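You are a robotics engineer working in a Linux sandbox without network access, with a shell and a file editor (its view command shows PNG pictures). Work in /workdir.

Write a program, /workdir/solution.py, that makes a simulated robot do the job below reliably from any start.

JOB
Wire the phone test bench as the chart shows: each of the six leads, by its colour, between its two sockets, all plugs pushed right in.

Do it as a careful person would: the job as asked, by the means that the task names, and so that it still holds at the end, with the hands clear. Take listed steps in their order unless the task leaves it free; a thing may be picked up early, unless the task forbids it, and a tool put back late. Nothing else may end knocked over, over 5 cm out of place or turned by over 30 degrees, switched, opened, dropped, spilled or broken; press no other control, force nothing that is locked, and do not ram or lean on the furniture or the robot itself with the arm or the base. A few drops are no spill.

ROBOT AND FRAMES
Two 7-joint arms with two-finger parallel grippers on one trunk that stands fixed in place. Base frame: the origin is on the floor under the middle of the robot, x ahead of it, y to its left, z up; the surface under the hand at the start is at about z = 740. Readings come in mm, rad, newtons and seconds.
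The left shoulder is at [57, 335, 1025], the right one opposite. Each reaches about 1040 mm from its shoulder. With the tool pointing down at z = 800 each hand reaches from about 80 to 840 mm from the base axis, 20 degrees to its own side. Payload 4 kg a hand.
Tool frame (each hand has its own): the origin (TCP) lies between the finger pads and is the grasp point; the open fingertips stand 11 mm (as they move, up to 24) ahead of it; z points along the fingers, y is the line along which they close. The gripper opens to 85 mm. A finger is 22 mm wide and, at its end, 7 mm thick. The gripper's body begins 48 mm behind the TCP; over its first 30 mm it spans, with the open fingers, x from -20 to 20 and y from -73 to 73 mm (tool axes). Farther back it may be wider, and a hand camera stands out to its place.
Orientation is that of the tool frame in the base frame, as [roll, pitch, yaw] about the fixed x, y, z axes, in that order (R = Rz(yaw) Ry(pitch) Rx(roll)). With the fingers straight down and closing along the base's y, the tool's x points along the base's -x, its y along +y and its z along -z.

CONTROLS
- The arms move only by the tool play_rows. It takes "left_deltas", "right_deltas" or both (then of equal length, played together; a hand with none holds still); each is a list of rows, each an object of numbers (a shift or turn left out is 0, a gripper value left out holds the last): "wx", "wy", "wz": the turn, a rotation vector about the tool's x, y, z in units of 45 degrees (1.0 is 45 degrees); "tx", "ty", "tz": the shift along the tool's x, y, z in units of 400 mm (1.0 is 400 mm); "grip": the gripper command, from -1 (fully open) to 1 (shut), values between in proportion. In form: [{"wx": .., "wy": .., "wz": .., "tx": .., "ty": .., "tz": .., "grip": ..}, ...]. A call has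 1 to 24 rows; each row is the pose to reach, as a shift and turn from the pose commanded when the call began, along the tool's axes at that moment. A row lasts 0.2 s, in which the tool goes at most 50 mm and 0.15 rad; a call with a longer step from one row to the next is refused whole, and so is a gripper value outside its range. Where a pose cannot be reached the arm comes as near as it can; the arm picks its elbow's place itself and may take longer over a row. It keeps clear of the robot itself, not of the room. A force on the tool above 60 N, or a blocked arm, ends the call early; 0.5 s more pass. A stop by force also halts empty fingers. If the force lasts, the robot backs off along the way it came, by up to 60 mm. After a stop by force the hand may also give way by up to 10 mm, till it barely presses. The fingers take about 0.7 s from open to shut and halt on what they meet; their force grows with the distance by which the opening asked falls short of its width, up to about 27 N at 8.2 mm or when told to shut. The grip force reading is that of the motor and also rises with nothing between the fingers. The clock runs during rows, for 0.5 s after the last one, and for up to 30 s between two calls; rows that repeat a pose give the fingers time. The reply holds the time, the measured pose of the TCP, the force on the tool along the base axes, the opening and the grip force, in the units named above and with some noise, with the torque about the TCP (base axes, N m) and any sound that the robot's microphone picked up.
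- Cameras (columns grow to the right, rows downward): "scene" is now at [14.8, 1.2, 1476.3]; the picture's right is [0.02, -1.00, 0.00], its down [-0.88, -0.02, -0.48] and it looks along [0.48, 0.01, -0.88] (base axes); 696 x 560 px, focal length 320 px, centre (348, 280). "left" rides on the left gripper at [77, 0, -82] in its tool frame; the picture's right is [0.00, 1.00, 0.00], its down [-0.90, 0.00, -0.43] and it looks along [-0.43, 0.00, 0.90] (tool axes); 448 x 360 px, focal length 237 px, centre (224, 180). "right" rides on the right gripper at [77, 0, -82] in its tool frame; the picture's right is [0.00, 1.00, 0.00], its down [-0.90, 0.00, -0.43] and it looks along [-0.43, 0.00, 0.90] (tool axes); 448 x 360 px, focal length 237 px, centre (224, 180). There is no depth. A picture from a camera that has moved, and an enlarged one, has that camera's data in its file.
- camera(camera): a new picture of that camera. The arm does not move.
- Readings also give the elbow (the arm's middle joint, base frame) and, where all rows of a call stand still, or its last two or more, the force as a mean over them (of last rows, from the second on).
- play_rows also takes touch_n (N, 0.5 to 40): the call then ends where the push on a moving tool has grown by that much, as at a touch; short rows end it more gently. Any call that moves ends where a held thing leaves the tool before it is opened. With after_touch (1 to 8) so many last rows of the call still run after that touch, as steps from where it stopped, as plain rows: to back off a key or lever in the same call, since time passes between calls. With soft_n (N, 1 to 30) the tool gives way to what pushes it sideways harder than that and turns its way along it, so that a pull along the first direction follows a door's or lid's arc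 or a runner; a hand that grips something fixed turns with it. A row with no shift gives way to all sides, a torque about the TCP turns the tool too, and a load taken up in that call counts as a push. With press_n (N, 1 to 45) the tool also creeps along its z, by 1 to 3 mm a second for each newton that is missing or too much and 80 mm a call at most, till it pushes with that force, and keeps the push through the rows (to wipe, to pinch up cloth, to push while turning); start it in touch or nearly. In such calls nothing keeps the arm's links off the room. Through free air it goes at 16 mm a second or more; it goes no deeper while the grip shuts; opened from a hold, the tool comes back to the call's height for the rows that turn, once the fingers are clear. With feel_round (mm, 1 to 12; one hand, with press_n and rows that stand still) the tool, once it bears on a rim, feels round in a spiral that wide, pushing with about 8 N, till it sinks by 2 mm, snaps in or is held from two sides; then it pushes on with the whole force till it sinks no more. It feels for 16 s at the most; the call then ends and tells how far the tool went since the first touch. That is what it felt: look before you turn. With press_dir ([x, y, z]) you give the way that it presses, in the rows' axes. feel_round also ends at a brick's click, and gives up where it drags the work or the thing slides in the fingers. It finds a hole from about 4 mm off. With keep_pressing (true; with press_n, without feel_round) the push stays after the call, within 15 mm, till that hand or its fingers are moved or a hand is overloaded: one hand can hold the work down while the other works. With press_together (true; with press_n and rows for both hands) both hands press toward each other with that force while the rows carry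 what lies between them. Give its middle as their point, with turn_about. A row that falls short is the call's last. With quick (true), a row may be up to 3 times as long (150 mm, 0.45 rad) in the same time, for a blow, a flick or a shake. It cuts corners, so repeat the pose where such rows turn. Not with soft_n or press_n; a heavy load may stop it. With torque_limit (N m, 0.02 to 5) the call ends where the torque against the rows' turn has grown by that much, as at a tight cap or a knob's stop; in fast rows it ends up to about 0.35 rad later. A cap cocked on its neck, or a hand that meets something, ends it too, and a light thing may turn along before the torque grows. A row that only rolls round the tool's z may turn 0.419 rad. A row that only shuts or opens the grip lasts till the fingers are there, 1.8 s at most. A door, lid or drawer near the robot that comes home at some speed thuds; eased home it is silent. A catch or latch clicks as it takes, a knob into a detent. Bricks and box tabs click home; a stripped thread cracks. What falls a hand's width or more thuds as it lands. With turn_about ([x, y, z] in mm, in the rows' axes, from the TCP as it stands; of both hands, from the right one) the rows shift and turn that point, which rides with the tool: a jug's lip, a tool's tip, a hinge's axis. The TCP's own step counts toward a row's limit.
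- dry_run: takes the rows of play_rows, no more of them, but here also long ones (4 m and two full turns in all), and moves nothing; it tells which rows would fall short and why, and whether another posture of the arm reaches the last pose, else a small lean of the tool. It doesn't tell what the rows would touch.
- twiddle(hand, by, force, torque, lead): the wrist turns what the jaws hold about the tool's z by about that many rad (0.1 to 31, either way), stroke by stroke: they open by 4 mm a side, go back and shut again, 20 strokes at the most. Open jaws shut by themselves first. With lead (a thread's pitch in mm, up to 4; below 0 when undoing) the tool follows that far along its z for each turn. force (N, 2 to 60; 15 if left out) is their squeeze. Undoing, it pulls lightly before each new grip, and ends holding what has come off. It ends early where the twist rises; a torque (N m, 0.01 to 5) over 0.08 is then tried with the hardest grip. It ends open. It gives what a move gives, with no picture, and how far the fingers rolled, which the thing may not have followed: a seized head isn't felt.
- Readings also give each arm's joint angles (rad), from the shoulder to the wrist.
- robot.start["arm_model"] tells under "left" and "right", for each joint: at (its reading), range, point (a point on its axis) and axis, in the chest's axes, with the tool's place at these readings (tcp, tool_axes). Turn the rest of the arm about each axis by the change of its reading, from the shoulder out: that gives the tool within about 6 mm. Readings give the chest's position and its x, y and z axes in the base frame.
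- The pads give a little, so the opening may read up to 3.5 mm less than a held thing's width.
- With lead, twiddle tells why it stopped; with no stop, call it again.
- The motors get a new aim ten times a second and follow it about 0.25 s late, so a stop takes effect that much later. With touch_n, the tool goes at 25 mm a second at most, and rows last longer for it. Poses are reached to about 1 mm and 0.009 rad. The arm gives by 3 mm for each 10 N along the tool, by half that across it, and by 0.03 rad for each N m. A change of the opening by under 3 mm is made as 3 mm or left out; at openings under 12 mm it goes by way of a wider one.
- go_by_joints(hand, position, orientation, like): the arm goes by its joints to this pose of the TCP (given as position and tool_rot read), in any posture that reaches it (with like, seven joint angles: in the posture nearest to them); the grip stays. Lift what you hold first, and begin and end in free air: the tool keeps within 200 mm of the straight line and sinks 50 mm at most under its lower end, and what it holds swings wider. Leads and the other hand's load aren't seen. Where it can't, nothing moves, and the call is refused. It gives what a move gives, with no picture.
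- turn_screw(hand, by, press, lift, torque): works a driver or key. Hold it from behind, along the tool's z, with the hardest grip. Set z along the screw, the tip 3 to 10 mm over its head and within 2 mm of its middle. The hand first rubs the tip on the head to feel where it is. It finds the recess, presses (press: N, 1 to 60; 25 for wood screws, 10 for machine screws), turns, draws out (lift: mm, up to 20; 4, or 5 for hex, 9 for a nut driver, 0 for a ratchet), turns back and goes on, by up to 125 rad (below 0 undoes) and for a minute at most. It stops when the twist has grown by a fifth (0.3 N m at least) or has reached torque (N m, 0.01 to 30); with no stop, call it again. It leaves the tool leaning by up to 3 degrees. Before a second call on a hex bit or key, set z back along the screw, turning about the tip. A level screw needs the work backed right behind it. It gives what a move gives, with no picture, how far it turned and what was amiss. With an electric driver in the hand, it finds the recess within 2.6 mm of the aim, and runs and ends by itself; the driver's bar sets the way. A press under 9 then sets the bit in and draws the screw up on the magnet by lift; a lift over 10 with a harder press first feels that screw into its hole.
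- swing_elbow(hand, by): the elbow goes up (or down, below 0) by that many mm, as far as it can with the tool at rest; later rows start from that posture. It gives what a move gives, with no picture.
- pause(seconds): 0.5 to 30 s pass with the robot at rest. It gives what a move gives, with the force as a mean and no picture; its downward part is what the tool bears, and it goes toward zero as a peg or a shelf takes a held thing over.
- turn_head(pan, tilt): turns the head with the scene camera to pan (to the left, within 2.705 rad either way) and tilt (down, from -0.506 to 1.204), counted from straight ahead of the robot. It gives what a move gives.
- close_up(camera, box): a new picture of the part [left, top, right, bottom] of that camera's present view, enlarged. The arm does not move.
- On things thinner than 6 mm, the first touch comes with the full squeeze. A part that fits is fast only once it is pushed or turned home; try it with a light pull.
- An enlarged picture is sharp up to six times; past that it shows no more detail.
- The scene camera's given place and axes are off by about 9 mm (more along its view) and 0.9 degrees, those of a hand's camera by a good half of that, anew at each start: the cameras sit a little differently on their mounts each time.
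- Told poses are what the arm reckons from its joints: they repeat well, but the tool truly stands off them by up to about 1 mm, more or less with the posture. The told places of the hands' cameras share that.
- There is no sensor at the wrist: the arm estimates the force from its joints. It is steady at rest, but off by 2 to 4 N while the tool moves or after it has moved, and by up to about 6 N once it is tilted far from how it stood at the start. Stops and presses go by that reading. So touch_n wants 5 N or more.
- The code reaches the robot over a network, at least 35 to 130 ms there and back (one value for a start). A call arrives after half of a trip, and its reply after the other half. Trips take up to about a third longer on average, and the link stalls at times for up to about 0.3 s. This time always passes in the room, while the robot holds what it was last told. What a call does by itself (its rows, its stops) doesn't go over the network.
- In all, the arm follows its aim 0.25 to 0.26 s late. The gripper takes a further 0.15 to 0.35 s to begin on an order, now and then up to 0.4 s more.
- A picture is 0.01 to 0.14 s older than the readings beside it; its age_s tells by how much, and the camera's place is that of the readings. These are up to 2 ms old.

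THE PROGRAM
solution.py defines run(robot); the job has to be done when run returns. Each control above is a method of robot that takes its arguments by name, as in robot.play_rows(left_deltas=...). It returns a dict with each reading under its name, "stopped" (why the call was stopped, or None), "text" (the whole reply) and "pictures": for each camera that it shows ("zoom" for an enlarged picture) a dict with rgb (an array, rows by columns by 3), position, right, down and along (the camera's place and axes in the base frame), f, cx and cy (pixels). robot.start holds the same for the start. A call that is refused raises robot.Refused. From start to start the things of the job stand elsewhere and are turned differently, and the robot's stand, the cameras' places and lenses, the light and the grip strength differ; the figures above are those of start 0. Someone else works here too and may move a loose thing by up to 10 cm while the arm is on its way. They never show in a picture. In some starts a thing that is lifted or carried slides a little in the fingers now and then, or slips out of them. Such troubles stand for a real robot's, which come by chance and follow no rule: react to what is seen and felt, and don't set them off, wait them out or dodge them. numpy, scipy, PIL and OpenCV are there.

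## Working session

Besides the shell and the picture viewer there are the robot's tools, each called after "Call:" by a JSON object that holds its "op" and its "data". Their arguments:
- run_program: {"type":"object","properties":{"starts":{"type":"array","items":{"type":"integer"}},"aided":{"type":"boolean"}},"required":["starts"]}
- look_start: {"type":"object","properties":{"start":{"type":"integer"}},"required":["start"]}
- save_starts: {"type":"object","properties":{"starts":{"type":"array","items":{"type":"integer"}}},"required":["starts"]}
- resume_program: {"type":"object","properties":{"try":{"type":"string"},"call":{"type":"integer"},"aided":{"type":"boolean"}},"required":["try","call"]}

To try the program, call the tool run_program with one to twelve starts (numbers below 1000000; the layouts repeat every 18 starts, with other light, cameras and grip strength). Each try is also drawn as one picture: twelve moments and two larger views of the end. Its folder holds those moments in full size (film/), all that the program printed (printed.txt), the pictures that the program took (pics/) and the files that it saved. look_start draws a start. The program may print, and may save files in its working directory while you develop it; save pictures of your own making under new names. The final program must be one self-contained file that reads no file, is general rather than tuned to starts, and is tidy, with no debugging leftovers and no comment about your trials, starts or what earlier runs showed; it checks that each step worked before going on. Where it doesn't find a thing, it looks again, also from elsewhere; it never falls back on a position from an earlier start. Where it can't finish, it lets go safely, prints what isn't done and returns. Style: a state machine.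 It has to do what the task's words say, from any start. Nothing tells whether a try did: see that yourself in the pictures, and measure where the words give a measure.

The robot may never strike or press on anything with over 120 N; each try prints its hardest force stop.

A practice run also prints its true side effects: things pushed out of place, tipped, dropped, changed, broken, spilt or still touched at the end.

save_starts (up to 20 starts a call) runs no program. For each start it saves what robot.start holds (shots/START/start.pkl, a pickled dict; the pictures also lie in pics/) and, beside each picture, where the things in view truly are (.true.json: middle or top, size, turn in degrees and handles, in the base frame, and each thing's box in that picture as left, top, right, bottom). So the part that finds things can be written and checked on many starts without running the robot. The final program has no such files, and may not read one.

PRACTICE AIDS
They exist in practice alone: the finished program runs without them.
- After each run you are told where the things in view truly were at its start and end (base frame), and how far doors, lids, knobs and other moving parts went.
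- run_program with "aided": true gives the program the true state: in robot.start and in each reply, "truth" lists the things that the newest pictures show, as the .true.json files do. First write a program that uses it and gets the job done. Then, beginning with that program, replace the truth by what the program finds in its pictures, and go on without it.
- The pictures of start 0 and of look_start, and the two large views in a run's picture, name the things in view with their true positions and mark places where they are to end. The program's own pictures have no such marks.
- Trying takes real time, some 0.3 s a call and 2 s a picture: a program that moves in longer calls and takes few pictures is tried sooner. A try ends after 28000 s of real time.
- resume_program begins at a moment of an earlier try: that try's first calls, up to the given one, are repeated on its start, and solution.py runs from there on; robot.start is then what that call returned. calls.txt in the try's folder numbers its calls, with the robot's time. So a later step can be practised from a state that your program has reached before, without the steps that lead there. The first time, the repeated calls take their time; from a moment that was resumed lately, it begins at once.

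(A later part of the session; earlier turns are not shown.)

Call:
{"op": "run_program", "data": {"starts": [16,15,13,10,8,7]}}

```text
start 16: the program ran to its end; ended at 748 s after 507 calls; force stops 0; side effects: none; picture: runs/014_start16/film.png
truly, at the start (base frame, mm): black lead middle [344.0, -107.0, 742.0]; black plug middle [346.0, 213.0, 745.0], turned -1.0 degrees; black plug middle [339.0, -426.0, 745.0], turned 179.0 degrees; green lead middle [372.0, 227.0, 743.0]; green plug middle [368.0, 377.0, 745.0], turned 1.0 degrees; green plug middle [374.0, 78.0, 745.0], turned -179.0 degrees; white lead middle [387.0, -249.0, 742.0]; white plug middle [392.0, -57.0, 744.0], turned -2.0 degrees; white plug middle [379.0, -441.0, 744.0], turned 178.0 degrees; red lead middle [457.0, 190.0, 743.0]; red plug middle [491.0, 345.0, 745.0], turned -13.0 degrees; red plug middle [420.0, 34.0, 745.0], turned 167.0 degrees; blue lead middle [481.0, -283.0, 742.0]; blue plug middle [435.0, -113.0, 744.0], turned 15.0 degrees; blue plug middle [524.0, -454.0, 744.0], turned -165.0 degrees; yellow lead middle [481.0, -53.0, 742.0]
truly, at the end (base frame, mm): black lead middle [548.0, -79.0, 806.0]; black plug middle [560.0, 157.0, 815.0], turned 90.0 degrees; black plug middle [560.0, -315.0, 785.0], turned 90.0 degrees; green lead middle [576.0, 260.0, 871.0]; green plug middle [560.0, 285.0, 781.0], turned 65.0 degrees; green plug middle [560.0, 195.0, 815.0], turned 90.0 degrees; white lead middle [568.0, -37.0, 832.0]; white plug middle [560.0, 78.0, 817.0], turned 90.0 degrees; white plug middle [560.0, -144.0, 785.0], turned 90.0 degrees; red lead middle [552.0, 90.0, 814.0]; red plug middle [507.0, 221.0, 748.0], turned 110.0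 degrees; red plug middle [560.0, -11.0, 797.0], turned 90.0 degrees; blue lead middle [545.0, -304.0, 793.0]; blue plug middle [560.0, -186.0, 785.0], turned 90.0 degrees; blue plug middle [514.0, -464.0, 746.0], turned 169.0 degrees; yellow lead middle [575.0, -166.0, 887.0]

start 15: the program ran to its end; ended at 889 s after 568 calls; force stops 0; side effects: none; picture: runs/014_start15/film.png
truly, at the start (base frame, mm): black lead middle [340.0, 43.0, 742.0]; black plug middle [331.0, 362.0, 745.0], turned 1.0 degrees; black plug middle [345.0, -277.0, 745.0], turned -179.0 degrees; green lead middle [394.0, 269.0, 743.0]; green plug middle [377.0, 417.0, 745.0], turned 6.0 degrees; green plug middle [410.0, 120.0, 745.0], turned -174.0 degrees; white lead middle [380.0, -150.0, 742.0]; white plug middle [376.0, 42.0, 744.0], turned 1.0 degrees; white plug middle [382.0, -342.0, 744.0], turned -179.0 degrees; red lead middle [462.0, 293.0, 743.0]; red plug middle [462.0, 452.0, 745.0], turned 0.0 degrees; red plug middle [460.0, 133.0, 745.0], turned 180.0 degrees; blue lead middle [458.0, -184.0, 742.0]; blue plug middle [432.0, -9.0, 744.0], turned 8.0 degrees; blue plug middle [481.0, -358.0, 744.0], turned -172.0 degrees; yellow lead middle [510.0, 128.0, 742.0]
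truly, at the end (base frame, mm): black lead middle [546.0, 32.0, 810.0]; black plug middle [560.0, 257.0, 815.0], turned -156.0 degrees; black plug middle [560.0, -215.0, 785.0], turned 90.0 degrees; green lead middle [567.0, 362.0, 873.0]; green plug middle [560.0, 385.0, 781.0], turned 65.0 degrees; green plug middle [560.0, 295.0, 815.0], turned 115.0 degrees; white lead middle [583.0, 62.0, 881.0]; white plug middle [559.0, 178.0, 817.0], turned 90.0 degrees; white plug middle [560.0, -44.0, 785.0], turned 90.0 degrees; red lead middle [552.0, 192.0, 818.0]; red plug middle [498.0, 320.0, 750.0], turned 73.0 degrees; red plug middle [560.0, 89.0, 797.0], turned 90.0 degrees; blue lead middle [577.0, -186.0, 866.0]; blue plug middle [560.0, -86.0, 785.0], turned 90.0 degrees; blue plug middle [560.0, -269.0, 788.0], turned 89.0 degrees; yellow lead middle [510.0, 128.0, 742.0]

start 13: the program ran to its end; ended at 1291 s after 802 calls; force stops 0; side effects: none; picture: runs/014_start13/film.png
truly, at the start (base frame, mm): black lead middle [512.0, -23.0, 742.0]; black plug middle [526.0, 296.0, 745.0], turned -3.0 degrees; black plug middle [494.0, -342.0, 745.0], turned 177.0 degrees; green lead middle [543.0, 223.0, 743.0]; green plug middle [554.0, 372.0, 745.0], turned -4.0 degrees; green plug middle [531.0, 74.0, 745.0], turned 176.0 degrees; white lead middle [532.0, -230.0, 742.0]; white plug middle [546.0, -38.0, 744.0], turned -4.0 degrees; white plug middle [516.0, -421.0, 744.0], turned 176.0 degrees; red lead middle [636.0, 239.0, 743.0]; red plug middle [655.0, 397.0, 745.0], turned -6.0 degrees; red plug middle [616.0, 80.0, 745.0], turned 177.0 degrees; blue lead middle [591.0, -179.0, 742.0]; blue plug middle [598.0,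 -2.0, 744.0], turned -2.0 degrees; blue plug middle [582.0, -354.0, 744.0], turned 178.0 degrees; yellow lead middle [632.0, 17.0, 744.0]
truly, at the end (base frame, mm): black lead middle [702.0, -20.0, 815.0]; black plug middle [710.0, 207.0, 815.0], turned -180.0 degrees; black plug middle [710.0, -264.0, 793.0], turned 90.0 degrees; green lead middle [725.0, 310.0, 871.0]; green plug middle [710.0, 335.0, 781.0], turned 90.0 degrees; green plug middle [710.0, 245.0, 815.0], turned 90.0 degrees; white lead middle [743.0, 4.0, 873.0]; white plug middle [710.0, 128.0, 817.0], turned 90.0 degrees; white plug middle [711.0, -94.0, 785.0], turned 91.0 degrees; red lead middle [702.0, 141.0, 815.0]; red plug middle [661.0, 273.0, 748.0], turned 124.0 degrees; red plug middle [710.0, 39.0, 797.0], turned 90.0 degrees; blue lead middle [697.0, -232.0, 784.0]; blue plug middle [710.0, -136.0, 785.0], turned 91.0 degrees; blue plug middle [605.0, -346.0, 746.0], turned 99.0 degrees; yellow lead middle [747.0, -99.0, 859.0]

start 10: the program ran to its end; ended at 970 s after 597 calls; force stops 0; side effects: none; picture: runs/014_start10/film.png
truly, at the start (base frame, mm): black lead middle [528.0, 23.0, 743.0]; black plug middle [524.0, 342.0, 745.0], turned -5.0 degrees; black plug middle [510.0, -294.0, 746.0], turned 177.0 degrees; green lead middle [410.0, 240.0, 743.0]; green plug middle [432.0, 388.0, 745.0], turned -9.0 degrees; green plug middle [385.0, 93.0, 745.0], turned 171.0 degrees; white lead middle [448.0, -94.0, 742.0]; white plug middle [469.0, 97.0, 744.0], turned -6.0 degrees; white plug middle [425.0, -285.0, 744.0], turned 174.0 degrees; red lead middle [536.0, 243.0, 744.0]; red plug middle [565.0, 400.0, 745.0], turned -10.0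 degrees; red plug middle [499.0, 88.0, 746.0], turned 166.0 degrees; blue lead middle [524.0, -250.0, 742.0]; blue plug middle [480.0, -78.0, 744.0], turned 9.0 degrees; blue plug middle [566.0, -421.0, 744.0], turned -166.0 degrees; yellow lead middle [567.0, -65.0, 742.0]
truly, at the end (base frame, mm): black lead middle [599.0, -21.0, 807.0]; black plug middle [610.0, 207.0, 815.0], turned -179.0 degrees; black plug middle [610.0, -265.0, 785.0], turned 90.0 degrees; green lead middle [665.0, 301.0, 809.0]; green plug middle [644.0, 396.0, 747.0], turned 34.0 degrees; green plug middle [610.0, 245.0, 815.0], turned 89.0 degrees; white lead middle [623.0, 19.0, 884.0]; white plug middle [610.0, 128.0, 817.0], turned 90.0 degrees; white plug middle [610.0, -94.0, 785.0], turned 90.0 degrees; red lead middle [604.0, 137.0, 788.0]; red plug middle [571.0, 283.0, 749.0], turned -4.0 degrees; red plug middle [619.0, 0.0, 792.0], turned 143.0 degrees; blue lead middle [607.0, -260.0, 807.0]; blue plug middle [610.0, -136.0, 785.0], turned 90.0 degrees; blue plug middle [558.0, -413.0, 750.0], turned 108.0 degrees; yellow lead middle [601.0, -85.0, 789.0]

start 8: the program ran to its end; ended at 839 s after 540 calls; force stops 0; side effects: none; picture: runs/014_start8/film.png
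truly, at the start (base frame, mm): black lead middle [342.0, -43.0, 742.0]; black plug middle [368.0, 275.0, 745.0], turned -5.0 degrees; black plug middle [312.0, -361.0, 745.0], turned 175.0 degrees; green lead middle [321.0, 272.0, 743.0]; green plug middle [309.0, 421.0, 745.0], turned 4.0 degrees; green plug middle [331.0, 122.0, 745.0], turned -176.0 degrees; white lead middle [383.0, -177.0, 743.0]; white plug middle [360.0, 13.0, 744.0], turned 7.0 degrees; white plug middle [423.0, -364.0, 744.0], turned -159.0 degrees; red lead middle [404.0, 289.0, 743.0]; red plug middle [428.0, 446.0, 745.0], turned -9.0 degrees; red plug middle [378.0, 132.0, 745.0], turned 171.0 degrees; blue lead middle [396.0, -258.0, 742.0]; blue plug middle [392.0, -85.0, 744.0], turned 13.0 degrees; blue plug middle [391.0, -432.0, 744.0], turned -177.0 degrees; yellow lead middle [417.0, -25.0, 742.0]
truly, at the end (base frame, mm): black lead middle [440.0, -30.0, 776.0]; black plug middle [510.0, 207.0, 815.0], turned 90.0 degrees; black plug middle [322.0, -309.0, 746.0], turned 139.0 degrees; green lead middle [512.0, 287.0, 879.0]; green plug middle [510.0, 335.0, 781.0], turned 40.0 degrees; green plug middle [510.0, 245.0, 815.0], turned 135.0 degrees; white lead middle [519.0, 16.0, 828.0]; white plug middle [510.0, 128.0, 817.0], turned 90.0 degrees; white plug middle [510.0, -94.0, 785.0], turned 89.0 degrees; red lead middle [502.0, 140.0, 814.0]; red plug middle [456.0, 270.0, 748.0], turned 108.0 degrees; red plug middle [510.0, 39.0, 797.0], turned 90.0 degrees; blue lead middle [488.0, -251.0, 793.0]; blue plug middle [510.0, -136.0, 785.0], turned 91.0 degrees; blue plug middle [416.0, -394.0, 744.0], turned 150.0 degrees; yellow lead middle [540.0, -102.0, 875.0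]

start 7: the program ran to its end; ended at 924 s after 591 calls; force stops 0; side effects: none; picture: runs/014_start7/film.png
truly, at the start (base frame, mm): black lead middle [380.0, -36.0, 742.0]; black plug middle [377.0, 284.0, 745.0], turned 0.0 degrees; black plug middle [381.0, -355.0, 745.0], turned -180.0 degrees; green lead middle [444.0, 254.0, 743.0]; green plug middle [459.0, 402.0, 745.0], turned -6.0 degrees; green plug middle [428.0, 105.0, 745.0], turned 174.0 degrees; white lead middle [521.0, -215.0, 742.0]; white plug middle [527.0, -24.0, 744.0], turned 5.0 degrees; white plug middle [492.0, -405.0, 744.0], turned 169.0 degrees; red lead middle [541.0, 298.0, 743.0]; red plug middle [573.0, 454.0, 745.0], turned -12.0 degrees; red plug middle [506.0, 142.0, 745.0], turned 168.0 degrees; blue lead middle [470.0, -88.0, 742.0]; blue plug middle [465.0, 89.0, 744.0], turned 1.0 degrees; blue plug middle [473.0, -264.0, 744.0], turned -179.0 degrees; yellow lead middle [567.0, -54.0, 742.0]
truly, at the end (base frame, mm): black lead middle [601.0, -22.0, 814.0]; black plug middle [610.0, 207.0, 819.0], turned 179.0 degrees; black plug middle [610.0, -265.0, 785.0], turned 90.0 degrees; green lead middle [627.0, 310.0, 871.0]; green plug middle [610.0, 335.0, 781.0], turned 90.0 degrees; green plug middle [610.0, 245.0, 815.0], turned 90.0 degrees; white lead middle [633.0, 6.0, 879.0]; white plug middle [610.0, 128.0, 817.0], turned 90.0 degrees; white plug middle [610.0, -94.0, 785.0], turned 90.0 degrees; red lead middle [601.0, 141.0, 814.0]; red plug middle [554.0, 273.0, 749.0], turned 103.0 degrees; red plug middle [610.0, 39.0, 797.0], turned 90.0 degrees; blue lead middle [576.0, -236.0, 801.0]; blue plug middle [610.0, -136.0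, 785.0], turned 89.0 degrees; blue plug middle [455.0, -322.0, 745.0], turned 111.0 degrees; yellow lead middle [598.0, -83.0, 789.0]
```

```bash
cd /workdir/dev; wc -l src/*; cat src/10_base.py src/20_arm.py
```

```text
  211 src/10_base.py
  298 src/20_arm.py
  182 src/30_bench.py
  127 src/40_plugs.py
  126 src/45_table.py
  118 src/50_plan.py
  215 src/55_hand.py
  127 src/60_job.py
 1404 total
"""Wire the phone test bench: six leads, twelve plugs, one plug at a time.

The sockets face up and the plugs lie flat.  A plug is therefore taken by its
sides with the hand leaning back over its cord, turned upright, and pushed in
with the hand leaning the other way.  Lengths are in mm, in the base frame
unless a name says otherwise.
"""
from collections import Counter, namedtuple
from itertools import product

import cv2
import numpy as np
from scipy import ndimage, sparse
from scipy.optimize import least_squares
from scipy.sparse.csgraph import dijkstra
from scipy.spatial.transform import Rotation

# ---------------------------------------------------------------- the equipment

X, Y, Z = np.eye(3)
TABLE_Z = 740.0

# A plug's frame: origin in the middle of the body's front face, x towards the
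# tip, y across its width, z through its thickness.
Shape = namedtuple("Shape", "length width height bevel pin pin_width pin_height")
SHAPES = {
    "banana": Shape(27.9, 11.0, 11.0, 1.8, 16.0, 3.8, 3.8),
    "usb_a": Shape(25.9, 16.0, 8.9, 1.2, 8.8, 12.2, 4.6),
    "usb_c": Shape(25.9, 13.0, 8.9, 1.2, 6.8, 8.6, 2.6),
}
NECK = 9.0   # the length of the sleeve between a plug's body and its cord

# The bench's frame: origin on the table under the row of sockets, y along the row.
Socket = namedtuple("Socket", "kind y z")
SOCKETS = {
    "earth point": Socket("banana", 335.0, 30.0),
    "supply earth": Socket("banana", 245.0, 64.0),
    "supply minus": Socket("banana", 207.0, 64.0),
    "supply plus": Socket("banana", 169.0, 64.0),
    "supply usb": Socket("usb_a", 128.0, 64.0),
    "meter in": Socket("banana", 39.0, 46.0),
    "meter out": Socket("banana", -9.0, 46.0),
    "tester in": Socket("usb_a", -94.0, 31.5),
    "tester out": Socket("usb_a", -136.0, 31.5),
    "phone plus": Socket("banana", -223.0, 33.0),
    "phone minus": Socket("banana", -265.0, 33.0),
    "phone usb": Socket("usb_c", -319.0, 33.0),
}
Case = namedtuple("Case", "right left back height paint")
CASES = [
    Case(308, 362, 45, 30, (70, 130, 85)),
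    Case(104, 266, 125, 64, (205, 205, 195)),
    Case(-32, 62, 105, 46, (70, 70, 72)),
    Case(-156, -75, 65, 32, (100, 80, 160)),
    Case(-352, -198, 125, 33, (120, 125, 132)),
]
CASE_FRONT = -17.0
TABLE_EDGE = -265.0
TABLE_PAINT = (185, 152, 108)

# The wiring chart: each lead's two sockets, and the length of its cord.
Lead = namedtuple("Lead", "sockets length")
CHART = {
    "green": Lead(("earth point", "supply earth"), 250.0),
    "red": Lead(("supply plus", "meter in"), 270.0),
    "white": Lead(("supply usb", "tester in"), 345.0),
    "yellow": Lead(("meter out", "phone plus"), 355.0),
    "blue": Lead(("tester out", "phone usb"), 315.0),
    "black": Lead(("supply minus", "phone minus"), 590.0),
}
COLOUR_OF = {socket: colour for colour, lead in CHART.items() for socket in lead.sockets}


class Trouble(Exception):
    """A step did not work; the state machine decides how to go on."""


# --------------------------------------------------------------------- geometry

def unit(v):
    v = np.asarray(v, float)
    return v / (np.linalg.norm(v, axis=-1, keepdims=True) + 1e-12)


def turn(axis, degrees):
    return Rotation.from_rotvec(np.radians(degrees) * unit(axis)).as_matrix()


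def axes_from(x, z):
    """Right-handed axes with this x, and z as near to the given one as can be."""
    x = unit(x)
    y = unit(np.cross(z, x))
    return np.column_stack([x, y, np.cross(x, y)])


def rotation_vector(matrix):
    v = np.stack([matrix[..., 2, 1] - matrix[..., 1, 2], matrix[..., 0, 2] - matrix[..., 2, 0],
                  matrix[..., 1, 0] - matrix[..., 0, 1]], -1)
    cosine = np.trace(matrix, axis1=-2, axis2=-1) - 1
    return unit(v) * np.arctan2(np.linalg.norm(v, axis=-1), cosine)[..., None]


class Pose:
    """A position p and axes R."""

    def __init__(self, p, R):
        self.p, self.R = np.asarray(p, float), np.asarray(R, float)

    def __matmul__(self, other):
        return Pose(self.p + self.R @ other.p, self.R @ other.R)

    def __add__(self, shift):
        return Pose(self.p + shift, self.R)

    def __sub__(self, shift):
        return Pose(self.p - shift, self.R)

    def inverse(self):
        return Pose(-self.R.T @ self.p, self.R.T)

    def at(self, *points):
        """Where a point, given as x, y, z, or an array of points of this frame is."""
        return self.p + np.asarray(points if len(points) == 3 else points[0], float) @ self.R.T

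    def steps_to(self, other, stride, swing):
        """Evenly spaced poses up to the other one, or that many if swing is None."""
        twist = Rotation.from_matrix(self.R.T @ other.R).as_rotvec()
        count = stride if swing is None else int(np.ceil(max(
            np.linalg.norm(other.p - self.p) / stride, np.linalg.norm(twist) / swing, 1e-3)))
        shares = np.arange(1, count + 1) / count
        turns = Rotation.from_rotvec(shares[:, None] * twist).as_matrix()
        return [Pose(self.p + s * (other.p - self.p), self.R @ T) for s, T in zip(shares, turns)]


DOWN = axes_from(-X, -Z)


# --------------------------------------------------------------------- pictures

class Picture:
    """A picture with its camera's pose, which can be set right by a calibration."""

    def __init__(self, data, error=np.zeros(6)):
        self.data = data
        self.rgb = np.asarray(data["rgb"])[..., :3]
        self.focal, self.centre = data["f"], np.array([data["cx"], data["cy"]])
        self.size = np.array(self.rgb.shape[1::-1])
        axes = np.column_stack([data["right"], data["down"], data["along"]])
        self.told = Pose(data["position"], Rotation.from_matrix(axes).as_matrix())
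        self.pose = self.told @ Pose(error[:3], Rotation.from_rotvec(error[3:]).as_matrix())

    def project(self, points):
        local = (np.asarray(points, float) - self.pose.p) @ self.pose.R
        return self.focal * local[..., :2] / np.maximum(local[..., 2:], 1.0) + self.centre

    def shows(self, points, border=0.0):
        pixels = self.project(points)
        return np.all((pixels > border) & (pixels < self.size - border), axis=-1)

    def mm_per_pixel(self, point):
        return (point - self.pose.p) @ self.pose.R[:, 2] / self.focal

    def sample(self, points, image=None):
        """The image's values where a two-dimensional array of points appears."""
        return sample(self.rgb if image is None else image, self.project(points))


def sample(image, pixels):
    where = (pixels - 0.5).astype(np.float32)
    return cv2.remap(image, where, None, cv2.INTER_LINEAR, borderMode=cv2.BORDER_REPLICATE)


def level_grid(corner, size, step):
    """Points of a level rectangle; the first index runs along x, the second along y."""
    xs, ys = np.arange(0, size[0] + 1e-6, step), np.arange(0, size[1] + 1e-6, step)
    return corner + xs[:, None, None] * X + ys[None, :, None] * Y


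def edge_field(image, blur, floor):
    """Each pixel's edge direction as (cos 2a, sin 2a), of length near 1 on a clear edge."""
    smooth = cv2.GaussianBlur(np.sqrt(image.astype(np.float32)), (0, 0), blur)
    down, right = np.gradient(smooth, axis=(0, 1))
    field = np.stack([(right ** 2 - down ** 2).sum(-1), (2 * right * down).sum(-1)], -1)
    return field / (np.linalg.norm(field, axis=-1, keepdims=True) + floor)


class Cameras:
    """Takes pictures and keeps what is known of each camera's mounting error."""

    def __init__(self, robot):
        self.robot = robot
        self.error = {name: np.zeros(6) for name in ("scene", "left", "right")}
        self.gain = {name: np.ones(3) for name in self.error}

    def whole(self, name):
        return Picture(self.robot.camera(camera=name)["pictures"][name], self.error[name])

    def enlarge(self, name, view, points):
        """A close-up of the part of that camera's present view that holds the points."""
        pixels = view.project(points)
        low, high = pixels.min(0), pixels.max(0)
        half = view.size * np.clip(np.max((high - low) / view.size), 1 / 6, 1) / 2
        middle = np.clip((low + high) / 2, half, view.size - half)
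        box = [round(float(v), 1) for v in np.r_[middle - half, middle + half]]
        return Picture(self.robot.close_up(camera=name, box=box)["pictures"]["zoom"], self.error[name])


def cube_round(point, half):
    return point + np.array(list(product((-1, 1), repeat=3))) * half


# ------------------------------------------------------------- arms and the room

FINGER_END = 23.5     # how far the nearly shut fingertips stand ahead of the TCP
FINGER_HALF = 11.0    # half a finger's width
PARKING = np.array([-1.1, 0.3, -0.6, 1.4, 0.17, 1.5, 1.3])   # out of the head camera's way
JOINT_ROOM = np.array([1.0, 1.0, 1.0, 2.5, 1.0, 1.5, 1.0])   # weights of the joints' margins


def hand_balls(gap):
    """Balls (x, y, z, radius) in the tool frame that cover the hand; the fingertips first."""
    half = gap / 2
    fingers = [(7, half + 4, 19.5, 4), (6, half + 7, 10, 6.5), (6, half + 7, -5, 7),
               (6, half + 11, -22, 10), (4, half + 25, -27, 10), (5, half / 2 + 42, -46, 13),
               (4, half / 4 + 55, -66, 12)]
    balls = [(sx * x, sy * y, z, r) for x, y, z, r in fingers for sx in (-1, 1) for sy in (-1, 1)]
    for side in (-1, 1):
        balls += [(0, 20 * side, -66, 22), (-44, 9 * side, -92, 14), (-44, 9 * side, -110, 14),
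                  (56, 24 * side, -152, 28)]
    balls += [(0, 0, -95, 34), (0, 0, -125, 39), (0, 0, -165, 41), (0, 0, -210, 46), (0, 0, -255, 48),
              (81, 0, -98, 19), (55, 0, -113, 11)]
    return np.array(balls, float)


class Chain:
    """An arm's kinematics, for one posture or for an array of them."""

    def __init__(self, start, name):
        model = start["arm_model"][name]
        chest = Pose(start["chest position"], np.array(start["chest axes"]).T)
        self.rest, self.limits = np.array(model["at"]), np.array(model["range"])
        self.points, self.axes = chest.at(model["point"]), unit(np.array(model["axis"]) @ chest.R.T)
        self.tool = chest @ Pose(model["tcp"], Rotation.from_matrix(np.array(model["tool_axes"]).T).as_matrix())
        self.cross = np.array([np.cross(axis, -np.eye(3)) for axis in self.axes])

    def forward(self, q):
        """The tool's position and axes, and each joint's point and axis."""
        change = (np.asarray(q, float) - self.rest)[..., None, None]
        turns = np.eye(3) + np.sin(change) * self.cross + (1 - np.cos(change)) * (self.cross @ self.cross)
        R = np.broadcast_to(np.eye(3), change.shape[:-3] + (3, 3))
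        shift, points, axes = 0.0, [], []
        for i in range(7):
            points.append(R @ self.points[i] + shift)
            axes.append(R @ self.axes[i])
            R = R @ turns[..., i, :, :]
            shift = points[-1] - R @ self.points[i]
        return R @ self.tool.p + shift, R @ self.tool.R, np.stack(points, -2), np.stack(axes, -2)

    def solve(self, q, p, R, rounds, bounded=False):
        """Least joint motion to a pose, as the arm does it: postures, and how far they miss."""
        for _ in range(rounds):
            at, axes_now, points, axes = self.forward(q)
            columns = np.concatenate([np.cross(axes, at[..., None, :] - points) / 300, axes], -1)
            miss = np.concatenate([(p - at) / 300, rotation_vector(R @ axes_now.swapaxes(-1, -2))], -1)
            normal = columns.swapaxes(-1, -2) @ columns + 5e-4 * np.eye(6)
            step = (columns @ np.linalg.solve(normal, miss[..., None]))[..., 0]
            q = q + step / np.maximum(1, 2 * np.abs(step).max(-1, keepdims=True))
            if bounded:
                q = np.clip(q, *self.limits.T)
        return q, np.linalg.norm(miss, axis=-1)

    def margin(self, q):
        """How far a posture is from the joints' ends and from a straight elbow (rad)."""
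        room = np.minimum(q - self.limits[:, 0], self.limits[:, 1] - q) * JOINT_ROOM
        return np.minimum(room.min(-1), q[..., 3] - 0.3)

    def balls(self, q):
        """Balls that cover the upper arm and the forearm."""
        points = self.forward(q)[2]
        shoulder, elbow, wrist = points[..., 1:2, :], points[..., 3:4, :], points[..., 5:6, :]
        shares = np.array([[0.35], [0.68], [1.0]])
        centres = np.concatenate([shoulder + shares * (elbow - shoulder), elbow + shares * (wrist - elbow)], -2)
        return centres, np.full(6, 58.0)


class Room:
    """What hands and arms have to keep clear of, as boxes (low corner, high corner)."""

    def __init__(self):
        self.boxes = np.array([[(-90, -90, 0), (90, 90, 1600)]], float)

    def furnish(self, origin, plugged):
        """Put in the instruments, the standing plugs, the chart and the next workplaces."""
        boxes = [[(CASE_FRONT, c.right, 0), (c.back, c.left, c.height)] for c in CASES]
        boxes += [[(78, 108, 0), (108, 166, 80)], [(40, -352, 0), (125, -198, 47)],
                  [(170, -1500, 0), (500, -620, 320)], [(150, 560, 0), (500, 1500, 320)],
                  [(TABLE_EDGE, 545, 0), (500, 1500, 50)], [(-90, 590, 0), (500, 1500, 230)],
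                  [(-110, -1500, 0), (500, -600, 80)]]
        boxes += [[(125 + step, -310, 0), (500, 340, 50 + 1.75 * step)] for step in range(0, 150, 30)]
        for name in plugged:
            socket = SOCKETS[name]
            boxes.append([(-6, socket.y - 8, 0), (6, socket.y + 8, socket.z + 42)])
        self.boxes = np.concatenate([self.boxes[:1], np.array(boxes, float) + origin])

    def clearance(self, centres, radii, table=True):
        """The least gap between the balls (last axis but one of centres) and the room."""
        flat = centres.reshape(-1, 3)
        low, high = flat.min(0) - radii.max() - 60, flat.max(0) + radii.max() + 60
        gaps = centres[..., 2] - TABLE_Z if table else np.full(centres.shape[:-1], 1e3)
        for box in self.boxes[np.all((self.boxes[:, 0] < high) & (self.boxes[:, 1] > low), axis=1)]:
            outside = np.maximum(np.maximum(box[0] - centres, centres - box[1]), 0)
            gaps = np.minimum(gaps, np.sqrt((outside ** 2).sum(-1)))
        return (gaps - radii).min(-1)

    def hand_clearance(self, p, R, gap):
        """The same for a hand at these poses; its fingers may come down to the table."""
        balls = hand_balls(gap)
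        centres = p[..., None, :] + balls[:, :3] @ R.swapaxes(-1, -2)
        return np.minimum(self.clearance(centres[..., :12, :], balls[:12, 3], table=False),
                          self.clearance(centres[..., 12:, :], balls[12:, 3]))


class Arm:
    """One arm: its readings, the pose last commanded, and its moves."""

    def __init__(self, robot, name, room, cameras):
        self.robot, self.name, self.room, self.cameras = robot, name, room, cameras
        self.side = 1 if name == "left" else -1
        self.chain = Chain(robot.start, name)
        self.reading = robot.start
        self.aim = self.pose
        self.first_picture = robot.start["pictures"][name]
        self.mount = self.pose.inverse() @ Picture(self.first_picture).told
        self.other = None
        self.parked = False

    @property
    def pose(self):
        rot = Rotation.from_euler("xyz", self.reading[self.name + "_tool_rot"])
        return Pose(self.reading[self.name + "_position"], rot.as_matrix())

    @property
    def joints(self):
        return np.array(self.reading[self.name + "_joint angles"])

    @property
    def gap(self):
        return self.reading[self.name + "_finger_gap"]

    @property
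    def force(self):
        return np.array(self.reading[self.name + "_wrist_force"])

    def play(self, poses, gap=None, **options):
        """Go through the poses, one a row; returns why the arm stopped short, or None."""
        for first in range(0, len(poses), 20):
            part, rows = poses[first:first + 20], []
            for pose in part:
                step = self.aim.inverse() @ pose
                values = np.r_[step.p / 400, Rotation.from_matrix(step.R).as_rotvec() / (np.pi / 4)]
                rows.append(dict(zip(("tx", "ty", "tz", "wx", "wy", "wz"), map(float, values))))
                if gap is not None:
                    rows[-1]["grip"] = float(np.clip(1 - gap / 42.5, -1, 1))
            self.reading = self.robot.play_rows(**{self.name + "_deltas": rows}, **options)
            self.parked = False
            self.aim = self.pose if self.reading["stopped"] else part[-1]
            if self.reading["stopped"]:
                return self.reading["stopped"]
        return None

    def rows_through(self, stations, stride, swing):
        poses = [self.aim]
        for station in stations:
            poses += poses[-1].steps_to(station, stride, swing)
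        return poses[1:]

    def move(self, *stations, stride=30.0, swing=0.12, rest=1, gap=None):
        """Move in straight lines through free air, and make sure of having arrived."""
        stop = self.play(self.rows_through(stations, stride, swing) + [stations[-1]] * rest, gap)
        if stop or np.linalg.norm(self.pose.p - stations[-1].p) > 8:
            self.aim = self.pose
            raise Trouble(f"the {self.name} arm did not arrive: {stop}")

    def set_gap(self, gap):
        self.play([self.aim], gap)

    def look(self, points):
        """A close-up of the points from the hand's camera, and the tool's pose in it."""
        camera = self.pose @ self.mount
        view = dict(self.first_picture, position=camera.p, **dict(zip(("right", "down", "along"), camera.R.T)))
        picture = self.cameras.enlarge(self.name, Picture(view, self.cameras.error[self.name]), points)
        return picture, picture.told @ self.mount.inverse()

    def body_clearance(self, q):
        """The least gap between the arm's links and the room or the other arm."""
        centres, radii = self.chain.balls(q)
        p, R = self.chain.forward(q)[:2]
        hand = p[..., None, :] + np.array([[0, 0, -60.0], [0, 0, -170]]) @ R.swapaxes(-1, -2)
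        others = np.vstack([self.other.chain.balls(self.other.joints)[0], self.other.chain.points[:2],
                            self.other.pose.at([(0, 0, -30), (0, 0, -160)])])
        apart = np.linalg.norm(np.concatenate([centres, hand], -2)[..., None, :] - others, axis=-1)
        return np.minimum(self.room.clearance(centres, radii), apart.min((-1, -2)) - 140)

    def postures(self, p, R, count):
        """Up to count elbow-up postures for each pose: the postures and their poses' indices."""
        rng = np.random.default_rng(count)
        seeds = rng.uniform([-1.2, 0.4, -1.7, 1.0, -2.6, -1.6, -2.6], [1.2, 1.4, 0.7, 2.3, 2.6, 1.6, 2.6],
                            (len(p) * count, 7))
        index = np.repeat(np.arange(len(p)), count)
        q, miss = self.chain.solve(seeds, p[index], R[index], 14, True)
        elbow = self.chain.forward(q)[2][:, 3]
        good = (miss < 2e-3) & (q[:, 1] > 0.15) & (np.abs(q[:, 2]) < 2.0) & (self.chain.margin(q) > 0.08)
        good &= (elbow[:, 2] > TABLE_Z + 270) & (elbow[:, 1] * self.side > 0)
        return q[good], index[good]

    def swing_is_clear(self, start, end):
        """Whether going by the joints from one posture to another keeps off the room."""
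        q = start + np.linspace(0, 1, 25)[:, None] * (end - start)
        p, R = self.chain.forward(q)[:2]
        hand, body = self.room.hand_clearance(p, R, 40.0), self.body_clearance(q)
        lowest = min(p[0, 2], p[-1, 2], TABLE_Z + 200) - 15
        return (hand.min() > min(hand[0], hand[-1], 30) - 8 and p[:, 2].min() > lowest
                and body.min() > min(body[0] - 2, 0))

    def swing(self, posture, depth=0):
        """Go by the joints, in several legs where the arm refuses a long one."""
        p, R = self.chain.forward(posture)[:2]
        angles = Rotation.from_matrix(R).as_euler("xyz")
        try:
            self.reading = self.robot.go_by_joints(hand=self.name, position=p.tolist(),
                                                   orientation=angles.tolist(), like=posture.tolist())
        except self.robot.Refused as refusal:
            if depth == 3:
                raise Trouble(f"the {self.name} arm refuses: {refusal}") from None
            self.swing((self.joints + posture) / 2, depth + 1)
            self.swing(posture, depth + 1)
            return
        self.parked = False
        self.aim = self.pose if self.reading["stopped"] else Pose(p, R)
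        if self.reading["stopped"]:
            raise Trouble(f"the {self.name} arm was stopped: {self.reading['stopped']}")

    def raised(self, posture):
        """The posture after lifting the hand to well above everything on the table."""
        p, R = self.chain.forward(posture)[:2]
        for height in np.linspace(p[2], max(p[2], TABLE_Z + 300), 6):
            higher, miss = self.chain.solve(posture, np.r_[p[:2], height], R, 4)
            if miss > 0.01 or self.chain.margin(higher) < 0.03 or self.body_clearance(higher) < 2:
                break
            posture = higher
        return posture

    def can_follow(self, poses, gap):
        """Whether the arm can go through the poses from where it is, with the hand off the room."""
        q = self.joints
        for pose in poses:
            q, miss = self.chain.solve(q, pose.p, pose.R, 3)
            if (miss > 0.01 or self.chain.margin(q) < 0.02 or self.body_clearance(q) < 0
                    or self.room.hand_clearance(pose.p, pose.R, gap) < 1):
                return False
        return True

    def withdraw(self):
        """Draw the fingers out of any loop of cord, along their axis and feeling for a snag."""
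        back = -self.aim.R[:, 2]
        for direction in (back, unit(back + Z), Z):
            goal = self.aim + 90 * direction
            if self.can_follow(self.aim.steps_to(goal, 4, None), self.gap):
                stop = self.play(self.rows_through([goal], 5, 0.1), touch_n=9)
                note('  withdraw', direction, stop, self.force)  #DBG
                if not stop:
                    return

    def travel(self, posture):
        """Go to a posture through free air, high over the cords, by the first way that is clear."""
        here, high_here, high_there = self.joints, self.raised(self.joints), self.raised(posture)
        low_here, low_there = (int(self.chain.forward(q)[0][2] < TABLE_Z + 170) for q in (here, posture))
        tucked = (high_here + high_there) / 2 - np.array([0, 0.45, 0, 0, 0, 0, 0])
        detours = tucked + np.random.default_rng(0).normal(size=(60, 7)) * np.linspace(0, 0.7, 60)[:, None]
        ways = [[high_here] * low_here + [high_there] * low_there, [high_here, high_there]]
        ways += [[high_here, q, high_there] for q in detours if self.chain.margin(q) > 0.05]
        for way in ways:
            legs = [here] + way + [posture]
            if all(self.swing_is_clear(a, b) for a, b in zip(legs, legs[1:])):
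                for leg in legs[1:]:
                    if np.abs(leg - self.joints).max() > 0.02:
                        self.swing(leg)
                return
        raise Trouble(f"no clear way for the {self.name} arm")

    def reach(self, pose):
        """Travel to a pose in the handiest posture; False if there is none."""
        q = self.postures(pose.p[None], pose.R[None], 60)[0]
        q = q[self.body_clearance(q) > 15] if len(q) else q
        if not len(q) or self.room.hand_clearance(pose.p, pose.R, 85.0) < 25:
            return False
        effort = np.abs(q - self.joints).max(1) - 2 * np.minimum(self.chain.margin(q), 0.3)
        try:
            self.travel(q[np.argmin(effort)])
        except Trouble:
            return False
        return True

    def park(self):
        if not self.parked:
            self.travel(PARKING)
            self.parked = True
```

```bash
cd /workdir/dev; cat src/50_plan.py src/60_job.py
```

```text
# ------------------------------------------------------------ planning a transfer

OPENING = 14.0        # how much wider than a plug the fingers come down
HOVER = 80.0          # how high over its grasp the hand arrives and looks
Transfer = namedtuple("Transfer", "cost arm plug socket lean grasp carry seat posture")


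def upright_frame(plug):
    """A lying plug's frame turned so that z is its upper side, and its width in that frame."""
    shape, axis = SHAPES[plug.kind], plug.pose.R[:, 0]
    level = axes_from(axis, Z)
    if plug.kind == "banana":
        return Pose(plug.pose.p, level), shape.width
    roll = np.degrees(np.arctan2(plug.pose.R[:, 1] @ level[:, 2], plug.pose.R[:, 1] @ level[:, 1]))
    roll = (roll + 90) % 180 - 90
    on_edge = abs(roll) > 60
    roll -= 90 * np.sign(roll) * on_edge
    return Pose(plug.pose.p, level @ turn(X, np.clip(0.5 * roll, -10, 10))), shape.height if on_edge else shape.width


def grasp_pose(frame, lean, floor):
    """The tool's pose on a plug: leaning back over the cord, the fingertips just behind the face."""
    sine, cosine = np.sin(np.radians(lean)), np.cos(np.radians(lean))
    axes = axes_from((cosine, 0, sine), (sine, 0, -cosine))
    tips = np.array([-3 - FINGER_HALF * cosine, 0, FINGER_HALF * sine - 5.5])
    pose = frame @ Pose(tips - FINGER_END * axes[:, 2], axes)
    corners = pose.at([(x, y, FINGER_END) for x in (-FINGER_HALF, FINGER_HALF) for y in (-16, 16)])
    return pose + Z * max(floor - corners[:, 2].min(), 0)


def heading_of(direction):
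    return np.degrees(np.arctan2(direction[1], direction[0]))


class Planner:
    """Chooses the arm, the lean of the hand and the posture for taking a plug to a socket."""

    def __init__(self, arms, room, bench):
        self.arms, self.room, self.bench = arms, room, bench

    def carry(self, grasp, held, seat, way):
        """Poses from lifting a plug to holding it upright in front of its socket.

        Half way, the hand has made a share of its swing and leans by some degrees: the way.
        """
        lifted = grasp + Z * 50
        front = (seat + 30 * (seat.R[:, 2] + Z)) @ held.inverse()
        heading = heading_of(np.cross(Z, lifted.R[:, 1]))
        swing = (heading_of(np.cross(Z, front.R[:, 1])) - heading + 180) % 360 - 180
        middle = (lifted.p + front.p) / 2
        middle[0] = min(middle[0], self.bench.origin[0] - 75)
        middle[2] = max(lifted.p[2], front.p[2])
        return [lifted, Pose(middle, turn(Z, heading + way[0] * swing) @ turn(Y, way[1]) @ turn(X, 180)), front]

    def seats(self, plug, width, socket):
        """The plug's poses in the socket that are worth trying, each with its cost."""
        shape = SHAPES[plug.kind]
        if plug.kind == "banana":
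            yaws = [(yaw, abs(yaw) / 60) for yaw in (0, -25, 25, -50, 50, -80, 80)]
        else:
            yaws = [(0, 0), (180, 2)] if width == shape.width else [(-90, 1), (90, 1)]
        return [(Pose(self.bench.place(socket), turn(Z, yaw + self.bench.yaw) @ axes_from(-Z, -X)), cost)
                for yaw, cost in yaws]

    def options(self, plug, socket, floor, way):
        """Transfers for which the hand has room, as yet without an arm."""
        frame, width = upright_frame(plug)
        for (seat, cost), lean in product(self.seats(plug, width, socket), (45, 37, 53, 30, 61)):
            grasp = grasp_pose(frame, lean, floor)
            held = grasp.inverse() @ frame
            carry = self.carry(grasp, held, seat, way)
            seated = seat @ held.inverse()
            stations = [grasp + Z * HOVER, grasp] + carry + [seated + Z * 22, seated]
            path = stations[:1]
            for station, count in zip(stations[1:], (2, 1, 5, 5, 1, 1)):
                path += path[-1].steps_to(station, count, None)
            p, R = np.array([pose.p for pose in path]), np.array([pose.R for pose in path])
            room = min(self.room.hand_clearance(p[:3], R[:3], width + OPENING).min(),
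                       self.room.hand_clearance(p[3:], R[3:], width + 6).min())
            if room > 1.5:
                cost += abs(lean - 45) / 16 + max(8 - room, 0) / 3
                yield Transfer(cost, None, plug, socket, lean, grasp, carry, seat, None), p, R

    def best(self, plug, socket, floor, arm=None):
        """The best transfer, or None.  A given arm is to go on from the posture it is in."""
        found = []
        for way in ((0.5, 0), (0, 40), (1, -40), (0.5, 45), (0.5, -45)):
            found += filter(None, [self.best_by_way(plug, socket, floor, arm, way)])
            if found and found[-1].cost < 2.5:
                break
        return min(found, key=lambda transfer: transfer.cost, default=None)

    def best_by_way(self, plug, socket, floor, arm, way):
        options = list(self.options(plug, socket, floor, way))
        if not options:
            return None
        p, R = np.array([o[1] for o in options]), np.array([o[2] for o in options])
        best = None
        for candidate in [arm] if arm else self.arms:
            if arm:
                index = np.arange(len(options))
                start = arm.chain.solve(np.tile(arm.joints, (len(index), 1)), p[:, 0], R[:, 0], 8)[0]
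            else:
                start, index = candidate.postures(p[:, 0], R[:, 0], 300 // len(options) + 10)
            if not len(start):
                continue
            q, margin, room = start, np.full(len(start), 0.4), np.full(len(start), 60.0)
            for step in range(p.shape[1]):
                q, miss = candidate.chain.solve(q, p[index, step], R[index, step], 3)
                margin = np.minimum(margin, np.where(miss < 0.02, candidate.chain.margin(q), -1))
                room = np.minimum(room, candidate.body_clearance(q))
            costs = np.array([options[i][0].cost for i in index]) + 20 * (0.4 - margin) ** 2 + (60 - room) / 40
            costs += 0.3 * (start[:, 5] < 0) + 0.1 * np.abs(start - PARKING).max(1)
            costs[(margin < (0.02 if arm else 0.08)) | (room < 10)] = np.inf
            i = costs.argmin()
            if costs[i] < (best.cost if best else np.inf):
                best = options[index[i]][0]._replace(cost=float(costs[i]), arm=candidate, posture=start[i])
        return best
# ---------------------------------------------------------------------- the job

ORDER = ("red", "yellow", "white", "blue", "green", "black")


class Job:
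    """The state machine: each state does its step and returns the next state."""

    def __init__(self, robot):
        self.robot, self.room, self.cameras = robot, Room(), Cameras(robot)
        self.arms = [Arm(robot, name, self.room, self.cameras) for name in ("left", "right")]
        self.arms[0].other, self.arms[1].other = self.arms[1], self.arms[0]
        self.bench = Bench(self.cameras)
        self.table = Table(self.cameras, self.bench)
        self.planner = Planner(self.arms, self.room, self.bench)
        self.plugged, self.failures = set(), Counter()
        self.plugs = self.cords = self.handling = None

    def run(self):
        state = self.survey
        while state:
            try:
                state = state()
            except Trouble as trouble:
                print(trouble)
                note('TROUBLE', trouble, len(self.robot.log))  #DBG
                state = self.recover

    def survey(self):
        for arm in self.arms:
            arm.park()
        self.robot.turn_head(pan=0.0, tilt=0.95)
        self.bench.survey_from_head()
        self.room.furnish(self.bench.origin, self.plugged)
        for arm in self.arms:
            self.bench.survey_from_hand(arm)
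            arm.park()
        note('bench', self.bench.origin, self.bench.misfit)  #DBG
        return self.inspect

    def inspect(self):
        for arm in self.arms:
            arm.park()
        self.room.furnish(self.bench.origin, self.plugged)
        self.table.look()
        self.plugs = {colour: self.table.loose_plugs(colour, self.plugged) for colour in CHART}
        self.cords = {}
        for colour, plugs in self.plugs.items():
            ends = [plug.pose.at(-2, 0, 0) for plug in plugs]
            ends += [self.bench.place(name) + 35 * Z for name in CHART[colour].sockets if name in self.plugged]
            if plugs and len(ends) == 2:
                self.cords[colour] = self.table.trace(colour, ends)
        note('plugs', {c: [(p.pose.p - self.bench.origin).round().tolist() + [round(heading_of(p.pose.R[:, 0])), round(p.score, 2)] for p in P] for c, P in self.plugs.items() if P and any(n in self.plugged for n in CHART[c].sockets)})  #DBG
        return self.choose if len(self.plugged) < len(SOCKETS) else None

    def floor_for(self, plug):
        """How low the fingertips may come beside a plug without catching another lead's cord."""
        half = SHAPES[plug.kind].width / 2 + OPENING / 2 + 9
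        zone = plug.pose.at([(x, y, -3) for x in range(-27, -9) for y in np.arange(-half, half)])
        crowded = any(self.table.values(self.table.likeness[colour], zone).clip(0.5, 1).sum() - 0.5 * len(zone) > 4
                      for colour in CHART if colour != plug.colour)
        return self.bench.origin[2] + (4.4 if crowded else 0.8)

    def choose(self):
        def rank(colour):
            begun = any(name in self.plugged for name in CHART[colour].sockets)
            covered = sum(self.table.lies_on(other, colour, self.cords) for other in self.cords
                          if other != colour and colour in self.cords)
            return 3 * self.failures[colour] - 5 * begun + 4 * covered + 0.2 * ORDER.index(colour) + 2 * (colour == "black")

        best, least = None, np.inf
        for colour in sorted((c for c in CHART if self.plugs[c] and self.failures[c] < 3), key=rank):
            if rank(colour) + 1.5 > least:
                break
            for plug, socket in product(self.plugs[colour], CHART[colour].sockets):
                if socket not in self.plugged and SOCKETS[socket].kind == plug.kind:
                    transfer = self.planner.best(plug, socket, self.floor_for(plug))
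                    if transfer:
                        crossed = any((other.pose.p[1] - plug.pose.p[1]) * (SOCKETS[name].y - SOCKETS[socket].y) < 0
                                      for other in self.plugs[colour] for name in CHART[colour].sockets)
                        cost = rank(colour) + 0.5 * transfer.cost + 1.5 * crossed
                        if cost < least:
                            best, least = transfer, cost
        if best is None:
            return None
        note('==', best.plug.colour, best.socket, best.arm.name, best.lean, round(best.cost, 1), best.plug.pose.p - self.bench.origin, round(heading_of(best.plug.pose.R[:, 0])), 'floor', round(self.floor_for(best.plug) - self.bench.origin[2], 1), 'call', len(self.robot.log), self.robot.clock)  #DBG
        self.handling = Handling(best, self.planner, self.table)
        return self.pick

    def pick(self):
        self.handling.measure()
        self.handling.grip(self.floor_for(self.handling.plug))
        return self.carry

    def carry(self):
        self.handling.carry()
        return self.insert

    def insert(self):
        self.handling.line_up()
        self.handling.feel_rim()
        self.handling.find_hole()
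        self.handling.push_home(22)
        self.handling.check_hold()
        return self.release

    def release(self):
        self.handling.let_go()
        self.plugged.add(self.handling.transfer.socket)
        return self.inspect

    def recover(self):
        if self.handling is None or sum(self.failures.values()) > 5:
            return None
        handling, arm = self.handling, self.handling.arm
        self.failures[handling.plug.colour] += 1
        if handling.held is not None:
            lifted, middle, front = handling.transfer.carry
            arm.move(front, middle, lifted, handling.transfer.grasp + 3 * Z, stride=20)
            handling.held = None
        arm.set_gap(handling.width + OPENING)
        arm.move(arm.aim + 60 * Z)
        return self.inspect


def run(robot):
    Job(robot).run()
```

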